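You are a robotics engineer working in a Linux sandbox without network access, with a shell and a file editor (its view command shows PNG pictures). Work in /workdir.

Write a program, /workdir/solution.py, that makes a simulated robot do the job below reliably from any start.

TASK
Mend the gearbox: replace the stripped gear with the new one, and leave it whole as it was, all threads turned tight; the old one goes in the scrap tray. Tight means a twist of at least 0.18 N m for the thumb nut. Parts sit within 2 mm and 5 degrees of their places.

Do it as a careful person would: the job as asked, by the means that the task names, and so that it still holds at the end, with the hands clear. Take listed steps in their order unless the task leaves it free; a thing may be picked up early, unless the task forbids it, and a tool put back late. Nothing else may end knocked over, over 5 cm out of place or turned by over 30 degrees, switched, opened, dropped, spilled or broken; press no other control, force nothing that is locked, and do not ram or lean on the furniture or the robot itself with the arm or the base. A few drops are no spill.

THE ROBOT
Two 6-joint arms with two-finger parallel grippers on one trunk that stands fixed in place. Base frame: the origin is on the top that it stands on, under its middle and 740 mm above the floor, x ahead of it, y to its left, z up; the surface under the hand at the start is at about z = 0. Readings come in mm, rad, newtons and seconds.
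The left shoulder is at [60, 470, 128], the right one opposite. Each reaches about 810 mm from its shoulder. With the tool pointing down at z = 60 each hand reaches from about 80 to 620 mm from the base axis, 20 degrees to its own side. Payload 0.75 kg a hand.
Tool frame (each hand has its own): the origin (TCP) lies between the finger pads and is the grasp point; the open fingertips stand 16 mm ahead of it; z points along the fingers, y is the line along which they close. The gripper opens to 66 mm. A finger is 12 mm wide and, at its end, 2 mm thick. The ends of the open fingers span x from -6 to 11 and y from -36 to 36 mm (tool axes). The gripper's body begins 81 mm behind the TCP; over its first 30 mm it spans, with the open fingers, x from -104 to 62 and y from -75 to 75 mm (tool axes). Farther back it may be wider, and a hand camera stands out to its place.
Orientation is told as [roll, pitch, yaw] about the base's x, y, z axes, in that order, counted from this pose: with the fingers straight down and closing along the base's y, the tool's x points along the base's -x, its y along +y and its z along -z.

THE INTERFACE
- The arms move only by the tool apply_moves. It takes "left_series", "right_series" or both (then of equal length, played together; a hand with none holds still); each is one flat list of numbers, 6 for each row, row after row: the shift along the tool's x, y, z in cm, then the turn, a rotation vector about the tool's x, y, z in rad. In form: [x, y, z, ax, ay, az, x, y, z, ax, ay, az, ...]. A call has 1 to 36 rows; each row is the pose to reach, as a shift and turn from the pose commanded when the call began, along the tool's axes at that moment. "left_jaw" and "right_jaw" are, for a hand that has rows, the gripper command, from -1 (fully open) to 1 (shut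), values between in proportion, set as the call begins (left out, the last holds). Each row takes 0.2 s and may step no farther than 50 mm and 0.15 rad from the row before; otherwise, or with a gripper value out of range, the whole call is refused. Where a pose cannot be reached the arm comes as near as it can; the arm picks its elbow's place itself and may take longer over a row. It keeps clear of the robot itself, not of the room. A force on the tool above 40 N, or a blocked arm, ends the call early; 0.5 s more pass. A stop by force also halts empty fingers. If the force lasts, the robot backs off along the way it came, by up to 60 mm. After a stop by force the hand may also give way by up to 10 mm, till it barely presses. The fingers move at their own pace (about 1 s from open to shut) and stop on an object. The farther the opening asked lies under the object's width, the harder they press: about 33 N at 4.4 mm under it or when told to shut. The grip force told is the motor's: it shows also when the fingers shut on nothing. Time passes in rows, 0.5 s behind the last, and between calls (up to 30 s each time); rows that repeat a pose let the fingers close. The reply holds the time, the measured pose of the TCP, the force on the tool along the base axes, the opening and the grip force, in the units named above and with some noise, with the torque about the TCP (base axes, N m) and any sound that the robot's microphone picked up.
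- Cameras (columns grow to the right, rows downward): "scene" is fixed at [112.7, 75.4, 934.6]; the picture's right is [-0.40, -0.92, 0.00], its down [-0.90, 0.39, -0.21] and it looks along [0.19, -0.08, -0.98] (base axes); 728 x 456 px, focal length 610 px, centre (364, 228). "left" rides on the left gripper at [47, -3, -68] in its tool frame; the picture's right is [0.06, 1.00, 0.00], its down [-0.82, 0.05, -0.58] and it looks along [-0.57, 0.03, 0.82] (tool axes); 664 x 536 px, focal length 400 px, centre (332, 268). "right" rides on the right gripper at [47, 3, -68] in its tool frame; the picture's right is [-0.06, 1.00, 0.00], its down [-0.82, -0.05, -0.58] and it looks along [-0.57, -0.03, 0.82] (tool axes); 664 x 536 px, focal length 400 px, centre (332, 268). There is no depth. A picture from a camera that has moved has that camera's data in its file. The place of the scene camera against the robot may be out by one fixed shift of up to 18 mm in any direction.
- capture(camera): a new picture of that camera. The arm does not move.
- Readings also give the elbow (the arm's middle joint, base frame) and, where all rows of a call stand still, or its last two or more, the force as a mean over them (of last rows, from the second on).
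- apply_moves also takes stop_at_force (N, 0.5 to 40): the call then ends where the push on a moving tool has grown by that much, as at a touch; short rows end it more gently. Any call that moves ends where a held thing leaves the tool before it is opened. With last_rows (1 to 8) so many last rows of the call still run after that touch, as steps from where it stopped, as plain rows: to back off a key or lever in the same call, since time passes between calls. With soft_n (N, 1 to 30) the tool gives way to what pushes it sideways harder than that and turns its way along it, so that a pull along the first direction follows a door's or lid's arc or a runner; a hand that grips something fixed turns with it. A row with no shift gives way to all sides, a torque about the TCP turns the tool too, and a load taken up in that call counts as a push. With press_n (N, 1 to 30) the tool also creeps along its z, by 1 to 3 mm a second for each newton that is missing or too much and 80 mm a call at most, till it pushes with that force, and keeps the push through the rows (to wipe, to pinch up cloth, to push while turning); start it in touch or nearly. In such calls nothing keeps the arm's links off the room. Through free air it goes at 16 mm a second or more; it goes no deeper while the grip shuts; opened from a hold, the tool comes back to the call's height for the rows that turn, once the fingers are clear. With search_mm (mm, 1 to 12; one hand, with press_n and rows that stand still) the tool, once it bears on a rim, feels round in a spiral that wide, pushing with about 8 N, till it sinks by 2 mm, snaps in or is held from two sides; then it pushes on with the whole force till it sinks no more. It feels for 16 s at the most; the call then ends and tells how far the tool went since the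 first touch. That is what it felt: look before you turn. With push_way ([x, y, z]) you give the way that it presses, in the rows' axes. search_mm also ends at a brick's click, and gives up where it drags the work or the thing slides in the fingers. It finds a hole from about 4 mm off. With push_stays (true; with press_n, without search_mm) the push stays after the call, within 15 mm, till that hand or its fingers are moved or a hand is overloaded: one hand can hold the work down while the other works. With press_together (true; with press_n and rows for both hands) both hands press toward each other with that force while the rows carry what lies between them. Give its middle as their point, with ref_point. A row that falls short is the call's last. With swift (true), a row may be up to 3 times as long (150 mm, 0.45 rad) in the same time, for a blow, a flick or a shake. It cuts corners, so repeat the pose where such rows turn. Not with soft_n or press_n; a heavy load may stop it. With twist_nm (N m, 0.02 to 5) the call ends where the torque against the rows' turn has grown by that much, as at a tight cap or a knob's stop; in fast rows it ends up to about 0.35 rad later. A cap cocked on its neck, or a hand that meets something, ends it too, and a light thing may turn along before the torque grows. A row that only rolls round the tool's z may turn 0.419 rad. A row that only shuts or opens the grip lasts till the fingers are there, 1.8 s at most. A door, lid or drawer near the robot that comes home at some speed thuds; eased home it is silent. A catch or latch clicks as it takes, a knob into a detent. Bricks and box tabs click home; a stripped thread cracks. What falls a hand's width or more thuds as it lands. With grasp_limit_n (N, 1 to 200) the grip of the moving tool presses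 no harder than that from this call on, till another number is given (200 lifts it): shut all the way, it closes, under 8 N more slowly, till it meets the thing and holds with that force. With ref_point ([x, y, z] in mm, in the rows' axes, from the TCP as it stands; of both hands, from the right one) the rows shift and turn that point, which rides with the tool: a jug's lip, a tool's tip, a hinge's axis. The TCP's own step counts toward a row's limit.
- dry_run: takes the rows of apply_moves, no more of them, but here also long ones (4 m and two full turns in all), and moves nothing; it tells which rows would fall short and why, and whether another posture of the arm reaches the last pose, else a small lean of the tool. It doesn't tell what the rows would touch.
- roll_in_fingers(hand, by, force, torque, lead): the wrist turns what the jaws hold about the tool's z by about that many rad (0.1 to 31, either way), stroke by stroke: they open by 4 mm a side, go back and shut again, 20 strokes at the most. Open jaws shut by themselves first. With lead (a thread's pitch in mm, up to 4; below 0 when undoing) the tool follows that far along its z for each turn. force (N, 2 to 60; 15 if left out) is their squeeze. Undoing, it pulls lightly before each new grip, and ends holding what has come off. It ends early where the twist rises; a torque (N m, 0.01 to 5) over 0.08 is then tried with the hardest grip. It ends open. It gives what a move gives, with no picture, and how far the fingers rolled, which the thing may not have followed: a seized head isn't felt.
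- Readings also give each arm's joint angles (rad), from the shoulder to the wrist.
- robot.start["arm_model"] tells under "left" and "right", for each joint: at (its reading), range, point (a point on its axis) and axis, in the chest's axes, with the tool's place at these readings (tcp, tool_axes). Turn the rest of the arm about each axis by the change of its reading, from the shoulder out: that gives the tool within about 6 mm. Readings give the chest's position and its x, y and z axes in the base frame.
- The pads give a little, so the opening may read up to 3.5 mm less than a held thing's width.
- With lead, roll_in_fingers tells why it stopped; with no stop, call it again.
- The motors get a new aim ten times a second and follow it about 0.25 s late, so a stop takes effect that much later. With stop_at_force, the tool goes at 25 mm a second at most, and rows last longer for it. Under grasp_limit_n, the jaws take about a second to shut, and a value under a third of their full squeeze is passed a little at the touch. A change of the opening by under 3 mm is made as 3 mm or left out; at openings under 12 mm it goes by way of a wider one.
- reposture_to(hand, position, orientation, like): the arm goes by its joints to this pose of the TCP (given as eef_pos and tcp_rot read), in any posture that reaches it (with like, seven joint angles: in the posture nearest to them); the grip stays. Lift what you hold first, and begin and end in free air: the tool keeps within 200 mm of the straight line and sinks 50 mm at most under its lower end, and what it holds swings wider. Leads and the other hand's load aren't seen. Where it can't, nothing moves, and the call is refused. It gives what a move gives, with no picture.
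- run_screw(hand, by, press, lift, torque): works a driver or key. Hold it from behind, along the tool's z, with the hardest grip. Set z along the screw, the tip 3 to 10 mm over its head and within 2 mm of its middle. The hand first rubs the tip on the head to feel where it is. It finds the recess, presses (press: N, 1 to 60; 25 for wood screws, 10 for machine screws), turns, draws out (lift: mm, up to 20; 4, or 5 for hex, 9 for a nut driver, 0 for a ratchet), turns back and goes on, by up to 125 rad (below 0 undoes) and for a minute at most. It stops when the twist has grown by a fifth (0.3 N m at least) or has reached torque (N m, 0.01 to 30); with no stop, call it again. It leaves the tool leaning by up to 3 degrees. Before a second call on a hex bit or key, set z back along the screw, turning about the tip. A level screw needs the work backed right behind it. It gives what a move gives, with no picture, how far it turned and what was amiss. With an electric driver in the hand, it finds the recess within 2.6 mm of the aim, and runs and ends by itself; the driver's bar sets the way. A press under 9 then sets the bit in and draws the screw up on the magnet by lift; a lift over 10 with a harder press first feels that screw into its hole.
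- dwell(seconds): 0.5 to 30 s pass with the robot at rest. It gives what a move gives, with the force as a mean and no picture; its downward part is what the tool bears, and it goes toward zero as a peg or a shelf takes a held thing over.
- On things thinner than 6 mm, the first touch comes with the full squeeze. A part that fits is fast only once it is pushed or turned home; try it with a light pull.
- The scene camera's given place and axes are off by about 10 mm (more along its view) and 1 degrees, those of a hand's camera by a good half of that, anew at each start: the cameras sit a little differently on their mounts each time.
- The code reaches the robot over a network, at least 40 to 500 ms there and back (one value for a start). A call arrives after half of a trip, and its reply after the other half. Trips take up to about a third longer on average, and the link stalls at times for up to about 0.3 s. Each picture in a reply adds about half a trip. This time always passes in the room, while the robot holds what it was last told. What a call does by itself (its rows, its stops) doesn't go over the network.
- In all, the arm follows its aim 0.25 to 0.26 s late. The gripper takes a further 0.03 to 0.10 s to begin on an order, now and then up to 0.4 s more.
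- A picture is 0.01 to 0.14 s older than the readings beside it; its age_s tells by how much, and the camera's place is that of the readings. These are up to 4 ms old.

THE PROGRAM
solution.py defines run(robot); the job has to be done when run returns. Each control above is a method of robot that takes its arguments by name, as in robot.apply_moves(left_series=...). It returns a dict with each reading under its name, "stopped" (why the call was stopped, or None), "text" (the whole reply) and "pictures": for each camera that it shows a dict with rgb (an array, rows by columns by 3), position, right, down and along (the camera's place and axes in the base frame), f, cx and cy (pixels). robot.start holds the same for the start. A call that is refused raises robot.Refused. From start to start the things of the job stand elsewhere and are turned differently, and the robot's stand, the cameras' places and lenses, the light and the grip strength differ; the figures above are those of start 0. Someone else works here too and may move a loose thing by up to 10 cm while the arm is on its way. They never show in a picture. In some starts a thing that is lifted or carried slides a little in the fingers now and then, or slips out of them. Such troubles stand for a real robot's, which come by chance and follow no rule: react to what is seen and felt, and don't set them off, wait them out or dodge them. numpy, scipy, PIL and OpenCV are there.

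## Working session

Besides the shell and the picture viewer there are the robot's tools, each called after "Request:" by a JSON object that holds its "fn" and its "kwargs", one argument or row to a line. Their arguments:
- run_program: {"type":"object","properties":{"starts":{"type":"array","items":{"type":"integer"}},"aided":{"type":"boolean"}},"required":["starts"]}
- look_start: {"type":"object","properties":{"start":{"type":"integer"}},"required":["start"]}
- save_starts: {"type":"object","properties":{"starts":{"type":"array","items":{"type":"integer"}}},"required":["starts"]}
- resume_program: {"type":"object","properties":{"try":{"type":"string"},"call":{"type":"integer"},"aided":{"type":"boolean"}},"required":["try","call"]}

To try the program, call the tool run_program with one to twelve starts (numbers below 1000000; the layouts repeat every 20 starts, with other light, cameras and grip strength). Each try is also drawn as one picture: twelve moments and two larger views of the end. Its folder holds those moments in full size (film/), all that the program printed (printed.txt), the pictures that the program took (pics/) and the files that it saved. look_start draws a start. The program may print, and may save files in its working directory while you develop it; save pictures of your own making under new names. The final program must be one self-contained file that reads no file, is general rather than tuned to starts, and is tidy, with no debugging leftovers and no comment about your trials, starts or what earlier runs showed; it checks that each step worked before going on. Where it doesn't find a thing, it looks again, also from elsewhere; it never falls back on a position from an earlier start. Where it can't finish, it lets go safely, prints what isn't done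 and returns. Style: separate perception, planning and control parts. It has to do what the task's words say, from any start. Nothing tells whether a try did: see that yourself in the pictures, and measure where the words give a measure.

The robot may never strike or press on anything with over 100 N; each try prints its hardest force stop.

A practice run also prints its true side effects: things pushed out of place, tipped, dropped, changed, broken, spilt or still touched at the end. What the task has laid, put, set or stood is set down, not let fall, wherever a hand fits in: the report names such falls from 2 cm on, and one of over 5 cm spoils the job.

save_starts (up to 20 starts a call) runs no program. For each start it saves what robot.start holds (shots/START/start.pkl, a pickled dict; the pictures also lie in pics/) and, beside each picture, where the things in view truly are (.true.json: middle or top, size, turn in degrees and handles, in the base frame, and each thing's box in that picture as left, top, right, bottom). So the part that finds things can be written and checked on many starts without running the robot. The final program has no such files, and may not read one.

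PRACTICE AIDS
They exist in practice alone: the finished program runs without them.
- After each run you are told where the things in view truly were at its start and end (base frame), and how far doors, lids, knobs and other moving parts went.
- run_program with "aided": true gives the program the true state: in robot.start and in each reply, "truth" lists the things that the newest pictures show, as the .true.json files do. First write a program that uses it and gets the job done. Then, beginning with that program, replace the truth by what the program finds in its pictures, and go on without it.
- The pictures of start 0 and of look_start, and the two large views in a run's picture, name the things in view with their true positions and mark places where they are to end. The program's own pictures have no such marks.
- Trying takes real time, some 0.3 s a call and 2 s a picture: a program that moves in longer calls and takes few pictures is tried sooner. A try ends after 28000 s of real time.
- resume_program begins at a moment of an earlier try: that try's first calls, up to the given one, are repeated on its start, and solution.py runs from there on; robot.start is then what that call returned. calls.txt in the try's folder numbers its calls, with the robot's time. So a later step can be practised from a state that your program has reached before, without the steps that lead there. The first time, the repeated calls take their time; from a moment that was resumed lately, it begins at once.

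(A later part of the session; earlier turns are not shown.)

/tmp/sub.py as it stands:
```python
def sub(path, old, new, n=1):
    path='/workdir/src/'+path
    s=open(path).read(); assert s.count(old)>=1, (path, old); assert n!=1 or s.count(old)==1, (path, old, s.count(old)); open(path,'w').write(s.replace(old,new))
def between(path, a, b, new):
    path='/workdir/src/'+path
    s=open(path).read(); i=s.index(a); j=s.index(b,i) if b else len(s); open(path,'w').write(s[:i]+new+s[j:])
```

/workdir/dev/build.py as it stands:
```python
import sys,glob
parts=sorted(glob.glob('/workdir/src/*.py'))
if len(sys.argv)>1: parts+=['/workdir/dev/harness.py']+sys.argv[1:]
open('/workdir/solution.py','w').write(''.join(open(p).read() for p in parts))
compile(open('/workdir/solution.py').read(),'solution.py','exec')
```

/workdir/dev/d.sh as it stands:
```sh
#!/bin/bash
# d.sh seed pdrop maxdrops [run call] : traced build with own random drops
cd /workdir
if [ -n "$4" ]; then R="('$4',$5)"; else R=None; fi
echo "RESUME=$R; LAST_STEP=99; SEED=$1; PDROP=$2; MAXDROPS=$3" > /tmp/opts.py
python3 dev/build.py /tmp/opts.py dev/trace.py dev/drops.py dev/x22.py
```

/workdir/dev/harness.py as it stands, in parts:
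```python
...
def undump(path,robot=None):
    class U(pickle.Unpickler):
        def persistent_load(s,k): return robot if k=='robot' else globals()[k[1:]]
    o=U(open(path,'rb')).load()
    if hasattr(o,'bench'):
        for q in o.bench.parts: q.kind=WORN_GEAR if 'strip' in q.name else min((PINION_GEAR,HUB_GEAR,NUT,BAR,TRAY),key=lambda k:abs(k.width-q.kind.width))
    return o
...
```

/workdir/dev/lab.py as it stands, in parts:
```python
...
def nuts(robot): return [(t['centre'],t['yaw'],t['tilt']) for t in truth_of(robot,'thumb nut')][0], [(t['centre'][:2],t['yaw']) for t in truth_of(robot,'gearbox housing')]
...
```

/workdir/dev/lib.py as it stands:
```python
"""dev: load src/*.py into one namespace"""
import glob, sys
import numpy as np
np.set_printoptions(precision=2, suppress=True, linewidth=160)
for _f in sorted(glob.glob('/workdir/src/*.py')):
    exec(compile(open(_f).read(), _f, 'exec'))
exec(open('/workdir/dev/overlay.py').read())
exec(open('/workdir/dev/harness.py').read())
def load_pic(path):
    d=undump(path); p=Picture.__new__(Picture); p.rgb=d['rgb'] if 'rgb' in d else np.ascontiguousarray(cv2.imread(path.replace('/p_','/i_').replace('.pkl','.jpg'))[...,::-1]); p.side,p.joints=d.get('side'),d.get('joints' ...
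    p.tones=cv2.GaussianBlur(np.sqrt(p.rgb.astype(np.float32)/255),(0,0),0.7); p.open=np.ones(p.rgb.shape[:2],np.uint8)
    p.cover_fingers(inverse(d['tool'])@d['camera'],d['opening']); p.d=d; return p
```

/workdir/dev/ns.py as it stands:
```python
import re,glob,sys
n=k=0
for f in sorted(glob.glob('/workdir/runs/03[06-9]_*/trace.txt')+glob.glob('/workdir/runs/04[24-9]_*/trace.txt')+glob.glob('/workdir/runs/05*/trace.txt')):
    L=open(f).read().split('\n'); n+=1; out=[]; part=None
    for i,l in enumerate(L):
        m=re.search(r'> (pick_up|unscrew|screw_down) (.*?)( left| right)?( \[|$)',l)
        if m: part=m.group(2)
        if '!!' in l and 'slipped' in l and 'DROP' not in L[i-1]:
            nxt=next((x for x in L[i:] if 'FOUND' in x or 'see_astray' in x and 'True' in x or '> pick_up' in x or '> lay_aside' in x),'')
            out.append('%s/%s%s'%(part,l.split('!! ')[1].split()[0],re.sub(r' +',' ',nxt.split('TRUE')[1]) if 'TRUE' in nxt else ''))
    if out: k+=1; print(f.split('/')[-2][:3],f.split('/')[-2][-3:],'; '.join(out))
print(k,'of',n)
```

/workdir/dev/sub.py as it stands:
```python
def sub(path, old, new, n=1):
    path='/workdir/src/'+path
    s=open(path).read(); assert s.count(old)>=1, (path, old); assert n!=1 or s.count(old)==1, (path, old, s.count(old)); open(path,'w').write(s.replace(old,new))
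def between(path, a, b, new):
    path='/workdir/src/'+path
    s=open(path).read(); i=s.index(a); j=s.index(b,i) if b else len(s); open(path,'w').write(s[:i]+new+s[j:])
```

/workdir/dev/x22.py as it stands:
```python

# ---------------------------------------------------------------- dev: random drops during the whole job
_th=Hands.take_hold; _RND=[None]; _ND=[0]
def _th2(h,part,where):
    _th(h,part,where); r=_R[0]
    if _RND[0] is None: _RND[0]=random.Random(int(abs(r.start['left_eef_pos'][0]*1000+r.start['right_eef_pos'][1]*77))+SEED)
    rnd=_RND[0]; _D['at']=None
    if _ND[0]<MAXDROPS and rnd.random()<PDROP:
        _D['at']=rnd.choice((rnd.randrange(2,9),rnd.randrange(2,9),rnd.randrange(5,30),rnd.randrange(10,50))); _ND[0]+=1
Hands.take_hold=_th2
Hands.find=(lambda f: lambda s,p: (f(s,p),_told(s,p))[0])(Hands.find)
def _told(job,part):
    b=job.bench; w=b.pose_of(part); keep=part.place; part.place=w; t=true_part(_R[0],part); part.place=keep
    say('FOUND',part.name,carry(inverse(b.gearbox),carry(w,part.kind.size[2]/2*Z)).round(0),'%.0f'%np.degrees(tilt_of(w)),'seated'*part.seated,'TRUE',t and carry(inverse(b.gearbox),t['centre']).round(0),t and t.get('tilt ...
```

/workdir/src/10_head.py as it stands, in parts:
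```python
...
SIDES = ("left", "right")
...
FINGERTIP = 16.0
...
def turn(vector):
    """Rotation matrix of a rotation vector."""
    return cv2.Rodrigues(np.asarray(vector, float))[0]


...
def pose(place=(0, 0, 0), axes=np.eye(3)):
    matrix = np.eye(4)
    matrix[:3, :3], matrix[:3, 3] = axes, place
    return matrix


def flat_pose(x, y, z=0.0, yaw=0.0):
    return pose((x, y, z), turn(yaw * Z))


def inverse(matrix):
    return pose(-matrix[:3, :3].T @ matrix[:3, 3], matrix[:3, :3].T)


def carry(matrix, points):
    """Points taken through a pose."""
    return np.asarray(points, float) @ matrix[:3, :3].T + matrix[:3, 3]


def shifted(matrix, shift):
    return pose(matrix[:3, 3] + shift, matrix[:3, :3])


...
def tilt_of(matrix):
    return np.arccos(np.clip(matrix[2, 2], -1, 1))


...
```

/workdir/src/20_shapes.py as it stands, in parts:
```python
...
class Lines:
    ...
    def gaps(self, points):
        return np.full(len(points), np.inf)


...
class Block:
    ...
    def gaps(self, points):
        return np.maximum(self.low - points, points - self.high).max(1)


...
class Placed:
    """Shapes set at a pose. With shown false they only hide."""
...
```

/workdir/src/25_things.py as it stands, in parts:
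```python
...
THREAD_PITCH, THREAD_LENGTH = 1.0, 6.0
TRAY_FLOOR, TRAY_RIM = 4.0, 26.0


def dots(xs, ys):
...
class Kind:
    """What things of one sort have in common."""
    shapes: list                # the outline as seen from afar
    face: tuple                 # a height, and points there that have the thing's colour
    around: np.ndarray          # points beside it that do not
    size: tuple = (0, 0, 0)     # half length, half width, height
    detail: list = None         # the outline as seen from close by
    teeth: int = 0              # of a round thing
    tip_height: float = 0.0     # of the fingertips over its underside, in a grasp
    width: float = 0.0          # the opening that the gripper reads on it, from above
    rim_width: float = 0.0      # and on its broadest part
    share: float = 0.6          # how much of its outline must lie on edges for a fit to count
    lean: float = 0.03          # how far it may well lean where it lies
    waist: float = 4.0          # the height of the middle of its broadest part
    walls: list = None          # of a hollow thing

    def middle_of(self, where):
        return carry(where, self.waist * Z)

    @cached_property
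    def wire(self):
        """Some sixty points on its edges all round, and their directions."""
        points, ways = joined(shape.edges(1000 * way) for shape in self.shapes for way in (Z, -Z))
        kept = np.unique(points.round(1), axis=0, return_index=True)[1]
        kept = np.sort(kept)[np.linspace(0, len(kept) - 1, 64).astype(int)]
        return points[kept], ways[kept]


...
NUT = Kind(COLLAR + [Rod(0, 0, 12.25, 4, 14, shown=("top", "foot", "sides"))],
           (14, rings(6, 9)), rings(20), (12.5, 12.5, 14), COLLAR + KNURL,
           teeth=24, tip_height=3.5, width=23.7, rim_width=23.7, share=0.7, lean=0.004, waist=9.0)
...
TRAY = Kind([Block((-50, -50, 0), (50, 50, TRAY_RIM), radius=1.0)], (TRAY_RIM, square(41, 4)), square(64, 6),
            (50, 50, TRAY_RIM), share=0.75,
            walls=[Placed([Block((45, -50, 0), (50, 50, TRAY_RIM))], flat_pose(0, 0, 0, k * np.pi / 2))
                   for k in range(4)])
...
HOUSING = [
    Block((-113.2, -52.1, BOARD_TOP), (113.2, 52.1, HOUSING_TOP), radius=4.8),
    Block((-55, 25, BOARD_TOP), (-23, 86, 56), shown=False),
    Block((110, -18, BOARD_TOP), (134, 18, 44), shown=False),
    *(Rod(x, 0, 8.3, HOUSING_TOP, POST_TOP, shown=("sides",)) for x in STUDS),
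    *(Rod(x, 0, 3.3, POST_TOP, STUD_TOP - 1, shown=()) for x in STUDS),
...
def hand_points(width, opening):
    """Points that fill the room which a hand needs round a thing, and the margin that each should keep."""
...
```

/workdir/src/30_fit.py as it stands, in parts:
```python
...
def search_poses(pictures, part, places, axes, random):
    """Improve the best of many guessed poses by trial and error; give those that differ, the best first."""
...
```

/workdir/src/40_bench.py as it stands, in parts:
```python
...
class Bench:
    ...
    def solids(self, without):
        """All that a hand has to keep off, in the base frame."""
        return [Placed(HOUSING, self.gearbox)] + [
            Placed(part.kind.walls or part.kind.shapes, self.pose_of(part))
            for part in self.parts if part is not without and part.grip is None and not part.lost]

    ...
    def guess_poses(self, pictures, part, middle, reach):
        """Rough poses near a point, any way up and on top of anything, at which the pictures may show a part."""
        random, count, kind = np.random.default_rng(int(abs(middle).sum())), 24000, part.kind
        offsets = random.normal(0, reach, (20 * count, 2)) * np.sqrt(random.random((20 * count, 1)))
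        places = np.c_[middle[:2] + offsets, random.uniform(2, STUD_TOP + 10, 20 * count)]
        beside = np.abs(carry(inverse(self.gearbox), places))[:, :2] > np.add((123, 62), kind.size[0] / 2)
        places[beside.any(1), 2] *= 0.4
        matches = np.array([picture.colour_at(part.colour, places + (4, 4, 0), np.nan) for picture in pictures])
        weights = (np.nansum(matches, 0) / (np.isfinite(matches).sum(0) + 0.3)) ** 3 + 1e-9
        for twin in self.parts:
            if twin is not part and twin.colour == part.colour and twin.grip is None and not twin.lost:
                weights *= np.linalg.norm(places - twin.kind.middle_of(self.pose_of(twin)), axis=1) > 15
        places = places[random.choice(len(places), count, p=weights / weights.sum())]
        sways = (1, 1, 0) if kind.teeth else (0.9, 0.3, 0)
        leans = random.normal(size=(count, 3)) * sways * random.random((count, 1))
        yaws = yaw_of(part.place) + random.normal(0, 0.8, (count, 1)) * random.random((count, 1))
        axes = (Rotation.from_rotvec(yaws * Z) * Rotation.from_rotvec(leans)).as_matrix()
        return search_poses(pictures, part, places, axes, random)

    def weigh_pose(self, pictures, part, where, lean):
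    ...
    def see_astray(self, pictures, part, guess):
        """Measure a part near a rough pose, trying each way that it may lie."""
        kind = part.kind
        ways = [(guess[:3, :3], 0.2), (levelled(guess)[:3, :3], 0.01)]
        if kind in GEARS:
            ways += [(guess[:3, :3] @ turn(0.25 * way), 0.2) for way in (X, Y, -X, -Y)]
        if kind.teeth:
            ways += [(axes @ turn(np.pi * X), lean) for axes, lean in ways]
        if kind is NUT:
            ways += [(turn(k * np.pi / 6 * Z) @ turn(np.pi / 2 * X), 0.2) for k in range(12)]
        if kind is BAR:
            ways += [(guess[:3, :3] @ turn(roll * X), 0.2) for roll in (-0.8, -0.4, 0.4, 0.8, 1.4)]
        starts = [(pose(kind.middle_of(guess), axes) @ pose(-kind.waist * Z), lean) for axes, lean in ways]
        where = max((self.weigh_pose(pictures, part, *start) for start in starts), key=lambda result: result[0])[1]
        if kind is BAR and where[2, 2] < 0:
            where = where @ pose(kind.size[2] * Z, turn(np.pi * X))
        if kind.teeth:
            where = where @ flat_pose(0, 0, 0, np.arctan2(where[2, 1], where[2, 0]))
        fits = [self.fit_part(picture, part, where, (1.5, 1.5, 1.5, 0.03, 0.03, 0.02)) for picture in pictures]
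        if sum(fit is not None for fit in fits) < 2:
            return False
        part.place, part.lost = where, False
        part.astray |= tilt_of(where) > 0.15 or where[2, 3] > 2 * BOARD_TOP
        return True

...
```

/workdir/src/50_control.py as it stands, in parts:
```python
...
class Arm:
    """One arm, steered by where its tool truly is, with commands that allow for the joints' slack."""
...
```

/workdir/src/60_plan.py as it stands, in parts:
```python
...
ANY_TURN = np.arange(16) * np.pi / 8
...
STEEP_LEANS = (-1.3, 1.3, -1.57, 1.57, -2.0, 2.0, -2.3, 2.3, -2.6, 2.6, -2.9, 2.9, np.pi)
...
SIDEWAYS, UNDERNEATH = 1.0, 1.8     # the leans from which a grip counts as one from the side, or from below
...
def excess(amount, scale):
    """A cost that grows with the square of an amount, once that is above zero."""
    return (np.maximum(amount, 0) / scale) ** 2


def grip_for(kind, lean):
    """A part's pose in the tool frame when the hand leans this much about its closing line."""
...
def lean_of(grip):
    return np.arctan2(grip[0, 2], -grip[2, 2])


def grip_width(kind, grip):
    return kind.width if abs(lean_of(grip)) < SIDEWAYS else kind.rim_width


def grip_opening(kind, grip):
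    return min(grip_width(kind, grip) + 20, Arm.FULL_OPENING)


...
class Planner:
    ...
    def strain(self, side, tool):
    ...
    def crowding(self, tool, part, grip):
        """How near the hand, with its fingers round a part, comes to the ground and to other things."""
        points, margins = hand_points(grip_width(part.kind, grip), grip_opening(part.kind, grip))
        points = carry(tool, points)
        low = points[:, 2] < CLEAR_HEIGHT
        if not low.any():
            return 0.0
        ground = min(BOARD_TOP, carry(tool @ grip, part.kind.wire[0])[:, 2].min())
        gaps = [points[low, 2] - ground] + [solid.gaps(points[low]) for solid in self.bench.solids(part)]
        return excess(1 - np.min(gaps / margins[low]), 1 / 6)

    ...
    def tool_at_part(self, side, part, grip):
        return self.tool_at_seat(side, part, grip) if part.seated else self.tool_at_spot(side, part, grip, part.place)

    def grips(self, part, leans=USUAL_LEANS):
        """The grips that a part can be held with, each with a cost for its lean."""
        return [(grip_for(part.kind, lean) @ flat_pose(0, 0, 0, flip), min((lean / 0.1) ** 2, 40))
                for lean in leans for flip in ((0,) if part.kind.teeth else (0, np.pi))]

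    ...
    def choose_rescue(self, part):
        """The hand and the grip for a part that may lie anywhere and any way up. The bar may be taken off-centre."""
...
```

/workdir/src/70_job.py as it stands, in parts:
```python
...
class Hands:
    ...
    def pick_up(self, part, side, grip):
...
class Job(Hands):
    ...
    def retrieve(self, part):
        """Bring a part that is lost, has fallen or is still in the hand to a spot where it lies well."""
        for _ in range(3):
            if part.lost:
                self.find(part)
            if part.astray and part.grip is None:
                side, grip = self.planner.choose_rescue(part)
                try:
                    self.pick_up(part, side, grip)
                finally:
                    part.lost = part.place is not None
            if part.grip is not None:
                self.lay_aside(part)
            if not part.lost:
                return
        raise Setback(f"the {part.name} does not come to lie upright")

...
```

```bash
cd /workdir && cat > /tmp/e.py <<'E'
exec(open('/workdir/dev/sub.py').read())
sub('40_bench.py','''        if sum(fit is not None for fit in fits) < 2:
''','''        if sum(fit is not None for fit in fits) < 2 or kind.lowest(where) < -SUNKEN:
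''')
sub('40_bench.py','''        return search_poses(pictures, part, places, axes, random)
''','''        return [guess for guess in search_poses(pictures, part, places, axes, random)
                if kind.lowest(guess) > -2 * SUNKEN]
''')
sub('25_things.py','''    @cached_property
    def wire''','''    def lowest(self, where):
        return carry(where, self.wire[0])[:, 2].min()

    @cached_property
    def wire''')
sub('25_things.py','''TRAY_FLOOR, TRAY_RIM = 4.0, 26.0
''','''TRAY_FLOOR, TRAY_RIM = 4.0, 26.0
SUNKEN = 8.0    # how far into the table a true find may seem to reach
''')
sub('60_plan.py','carry(tool @ grip, part.kind.wire[0])[:, 2].min())','part.kind.lowest(tool @ grip))')
sub('70_job.py','''                side, grip = self.planner.choose_rescue(part)
                try:
                    self.pick_up(part, side, grip)
''','''                try:
                    self.pick_up(part, *self.planner.choose_rescue(part))
''')
sub('70_job.py','tries=7','tries=10')
E
python3 /tmp/e.py; cat > dev/z10.py <<'E'
# coverage of rescue grasps for nuts that lie at / near walls
exec(open('/workdir/dev/lib.py').read())
from multiprocessing import Pool
import re
def ckat(run,step): return undump('/workdir/runs/%s/ck_%s.pkl'%(run,re.search(r'#(\d+) t\d+ == STEP %d'%step,open('/workdir/runs/%s/trace.txt'%run).read()).group(1)))
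RUNS=['044_start%d'%k for k in (413,414,415,417,418,419,400,401)]; J={}
def one(k):
    r=np.random.default_rng(k); run=RUNS[k%8]
    if run not in J: J[run]=ckat(run,2)
    b,p=J[run].bench,J[run].planner; n=b.nuts[1]; way=('up','down','side')[k//8%3]
    pts=np.vstack([NUT.wire[0]]); walls=[Placed(HOUSING,b.gearbox),Placed(TRAY.shapes,b.tray.place)]
    gap=lambda w:min(s.gaps(carry(w,pts)).min() for s in walls)
    while True:
        ax=turn(r.uniform(0,6.3)*Z)@{'up':np.eye(3),'down':turn(np.pi*X),'side':turn(np.pi/2*X)}[way]
        w=pose(carry(b.gearbox,(r.uniform(-170,190),r.uniform(-100,100),0)),ax)@pose(-7*Z); w=shifted(w,(10-NUT.lowest(w))*Z)
        g=gap(w)
        if 0<g<(3,12,25)[k//24%3] and g>(0,3,12)[k//24%3]: break
    n.seated=False; n.place=w; n.astray=True; n.lost=False; t=time.time()
    try: side,grip=p.choose_rescue(n); c=p.tool_at_part(side,n,grip)[0]
    except Setback: c=np.inf
    return way,k//24%3,c,time.time()-t
if __name__=='__main__':
    cv2.setNumThreads(1)
    with Pool(2) as pool: R=pool.map(one,range(int(sys.argv[1])))
    for way in ('up','down','side'):
        print(way,[('%d/%d'%(sum(c<100 for w,g,c,t in R if (w,g)==(way,j)),sum((w,g)==(way,j) for w,g,c,t in R))) for j in range(3)],'%.1fs'%np.mean([t for w,g,c,t in R if w==way]))
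E
time python3 dev/z10.py 144; cat src/20_shapes.py | grep -n "def gaps" -A9
```

```text
up ['14/16', '16/16', '16/16'] 2.1s
down ['14/16', '16/16', '16/16'] 2.2s
side ['3/16', '9/16', '12/16'] 1.8s
61:    def gaps(self, points):
62-        return np.full(len(points), np.inf)
63-
64-
65-class Faces(Lines):
66-    """The edges of the underside or those of the top, as the eye is below or above a height."""
67-
68-    def __init__(self, under, over, height):
69-        self.under, self.over, self.height = under, over, height
70-
--
108:    def gaps(self, points):
109-        return np.maximum(self.low - points, points - self.high).max(1)
110-
111-
112-class Rod:
113-    """An upright cylinder. shown names its edges that can be seen: top, foot, sides."""
114-
115-    def __init__(self, x, y, radius, bottom, top, shown=("top", "sides")):
116-        self.middle, self.radius = np.array([x, y, 0.0]), radius
117-        self.bottom, self.top, self.shown = bottom, top, shown
--
142:    def gaps(self, points):
143-        x, y, z = (points - self.middle).T
144-        return np.maximum(np.hypot(x, y) - self.radius, np.maximum(self.bottom - z, z - self.top))
145-
146-
147-class Placed:
148-    """Shapes set at a pose. With shown false they only hide."""
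149-
150-    def __init__(self, shapes, where, shown=True):
151-        self.shapes, self.where, self.back, self.shown = shapes, where, inverse(where), shown
--
163:    def gaps(self, points):
164-        points = carry(self.back, points)
165-        return np.min([shape.gaps(points) for shape in self.shapes], axis=0)
real	2m48.660s
user	4m52.310s
sys	0m0.199s
```

```bash
cd /workdir && cat > dev/z11.py <<'E'
# on-side nuts at walls: what would help
exec(open('/workdir/dev/z10.py').read().split("def one")[0])
def cost(p,side,n,grip,width,opening,turns):
    best=np.inf
    for a in turns:
        tool=n.place@flat_pose(0,0,0,a)@inverse(grip); c=excess(np.pi-tilt_of(tool)-.3,.12)
        if c>min(best,100): continue
        c+=p.strain(side,tool)
        if c>min(best,100): continue
        pts,m=hand_points(width,opening); pts=carry(tool,pts); low=pts[:,2]<122
        gaps=[pts[low,2]-10]+[s.gaps(pts[low]) for s in p.bench.solids(n)]
        best=min(best,c+excess(1-np.min(gaps/m[low]),1/6))
    return best
def face(flip,lean): return inverse(pose(7*Z,np.c_[flip*Y*-1,flip*Z,-X]@turn(lean*X))@pose((4-FINGERTIP)*Z))
def one(k):
    r=np.random.default_rng(k); run=RUNS[k%8]
    if run not in J: J[run]=ckat(run,2)
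    b,p=J[run].bench,J[run].planner; n=b.nuts[1]
    walls=[Placed(HOUSING,b.gearbox),Placed(TRAY.shapes,b.tray.place)]
    while True:
        w=pose(carry(b.gearbox,(r.uniform(-170,190),r.uniform(-100,100),0)),turn(r.uniform(0,6.3)*Z)@turn(np.pi/2*X))@pose(-7*Z); w=shifted(w,(10-NUT.lowest(w))*Z)
        g=min(s.gaps(carry(w,NUT.wire[0])).min() for s in walls)
        if (0,3)[k%2]<g<(3,15)[k%2]: break
    n.seated=False; n.place=w; o=[]
    for op in (20,10):
        o.append(min(cost(p,s,n,grip_for(NUT,l),23.7,23.7+op,ANY_TURN) for s in SIDES for l in STEEP_LEANS[:6]))
    assert abs(np.linalg.det(face(1,0))-1)<1e-6
    for op in (20,10): o.append(min(cost(p,s,n,face(f,0),14,14+op,ANY_TURN) for s in SIDES for f in (1,-1)))
    return o
if __name__=='__main__':
    cv2.setNumThreads(1)
    with Pool(2) as pool: R=np.array(pool.map(one,range(160)))
    for j in (0,1):
      for lim in (50,90):
        G=R[j::2]<lim; print(j,lim,'rim20,rim10,face20,face10',G.mean(0),'both20',(G[:,0]|G[:,2]).mean(),'both10',(G[:,1]|G[:,3]).mean())
E
time python3 dev/z11.py
```

```text
0 50 rim20,rim10,face20,face10 [0.19 0.17 0.24 0.38] both20 0.3875 both10 0.5125
0 90 rim20,rim10,face20,face10 [0.21 0.25 0.36 0.44] both20 0.525 both10 0.625
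1 50 rim20,rim10,face20,face10 [0.41 0.49 0.55 0.64] both20 0.8375 both10 0.9
1 90 rim20,rim10,face20,face10 [0.49 0.79 0.57 0.7 ] both20 0.8625 both10 0.925
real	1m58.744s
user	3m27.487s
sys	0m0.209s
```

```bash
cd /workdir && cat > /tmp/e.py <<'E'
exec(open('/workdir/dev/sub.py').read())
sub('60_plan.py','''    return min(grip_width(kind, grip) + 20, Arm.FULL_OPENING)''','''    return min(grip_width(kind, grip) + (20 if abs(lean_of(grip)) < SIDEWAYS else 11), Arm.FULL_OPENING)''')
E
python3 /tmp/e.py; cat > /tmp/a.py <<'E'
exec(open('/workdir/dev/lib.py').read())
run='/workdir/runs/044_start416'
job=undump(sorted(glob.glob(run+'/ck_*.pkl'),key=lambda f:int(f.split('_')[-1][:-4]))[-1]); b=job.bench
fs=[f for f in sorted(glob.glob(run+'/p_*.pkl')) if 457<int(f[-7:-4])<466]; P=[load_pic(f) for f in fs]; print(fs)
b.calibration=P[-1].d['cal']
for q,(nm,seated,place,grip,lost) in zip(b.parts,P[-1].d['parts']): q.seated,q.place,q.grip,q.lost=seated,place,grip,lost
for g in b.guess_poses(P[:3],b.new,np.r_[b.new.place[:2,3],10],90): print(g[:3,3],np.degrees(tilt_of(g)))
print('low of true finds')
import re
E
python3 /tmp/a.py; grep -h FOUND runs/03[78]_*/trace.txt runs/044_*/trace.txt | grep -v seated | awk '{$1="";$2="";print}' | sed 's/  */ /g' | awk 'NR<=200' | python3 -c "
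import sys,re
o=[]
for l in sys.stdin:
    m=re.findall(r'-?\d+\.',l)
    if len(m)==6: o.append((float(m[2])-float(m[5]),l.strip()))
o.sort(); print(len(o)); [print(x[1]) for x in o[:9]]"
```

```text
['/workdir/runs/044_start416/p_460.pkl', '/workdir/runs/044_start416/p_462.pkl', '/workdir/runs/044_start416/p_465.pkl']
[528.12  62.93  24.31] 48.03486352742937
[228.32 132.33  11.43] 14.71162866160983
[516.84  66.98  35.84] 44.21649537479162
low of true finds
70
FOUND new gear [-140. 226. -10.] 103 TRUE [-132. -118. 18.] 16
FOUND new gear [-105. 207. -8.] 106 TRUE [-132. -118. 18.] 16
FOUND new gear [-141. 241. 3.] 84 TRUE [-132. -118. 18.] 16
FOUND new gear [-79. 209. 3.] 109 TRUE [-132. -118. 18.] 16
FOUND new gear [-134. 224. 4.] 76 TRUE [-132. -118. 18.] 16
FOUND bar [-138. -207. 2.] 1 TRUE [-133. -205. 4.] 0
FOUND bar [ 118. -135. 3.] 0 TRUE [ 118. -132. 4.] 0
FOUND blue gear [ -70. -242. 9.] 0 TRUE [ -65. -241. 10.] 0
FOUND stripped gear [ 71. -161. 9.] 0 TRUE [ 70. -157. 10.] 0
```

```bash
cd /workdir
dev/d.sh 12 0.25 3
```

```text
(no output)
```

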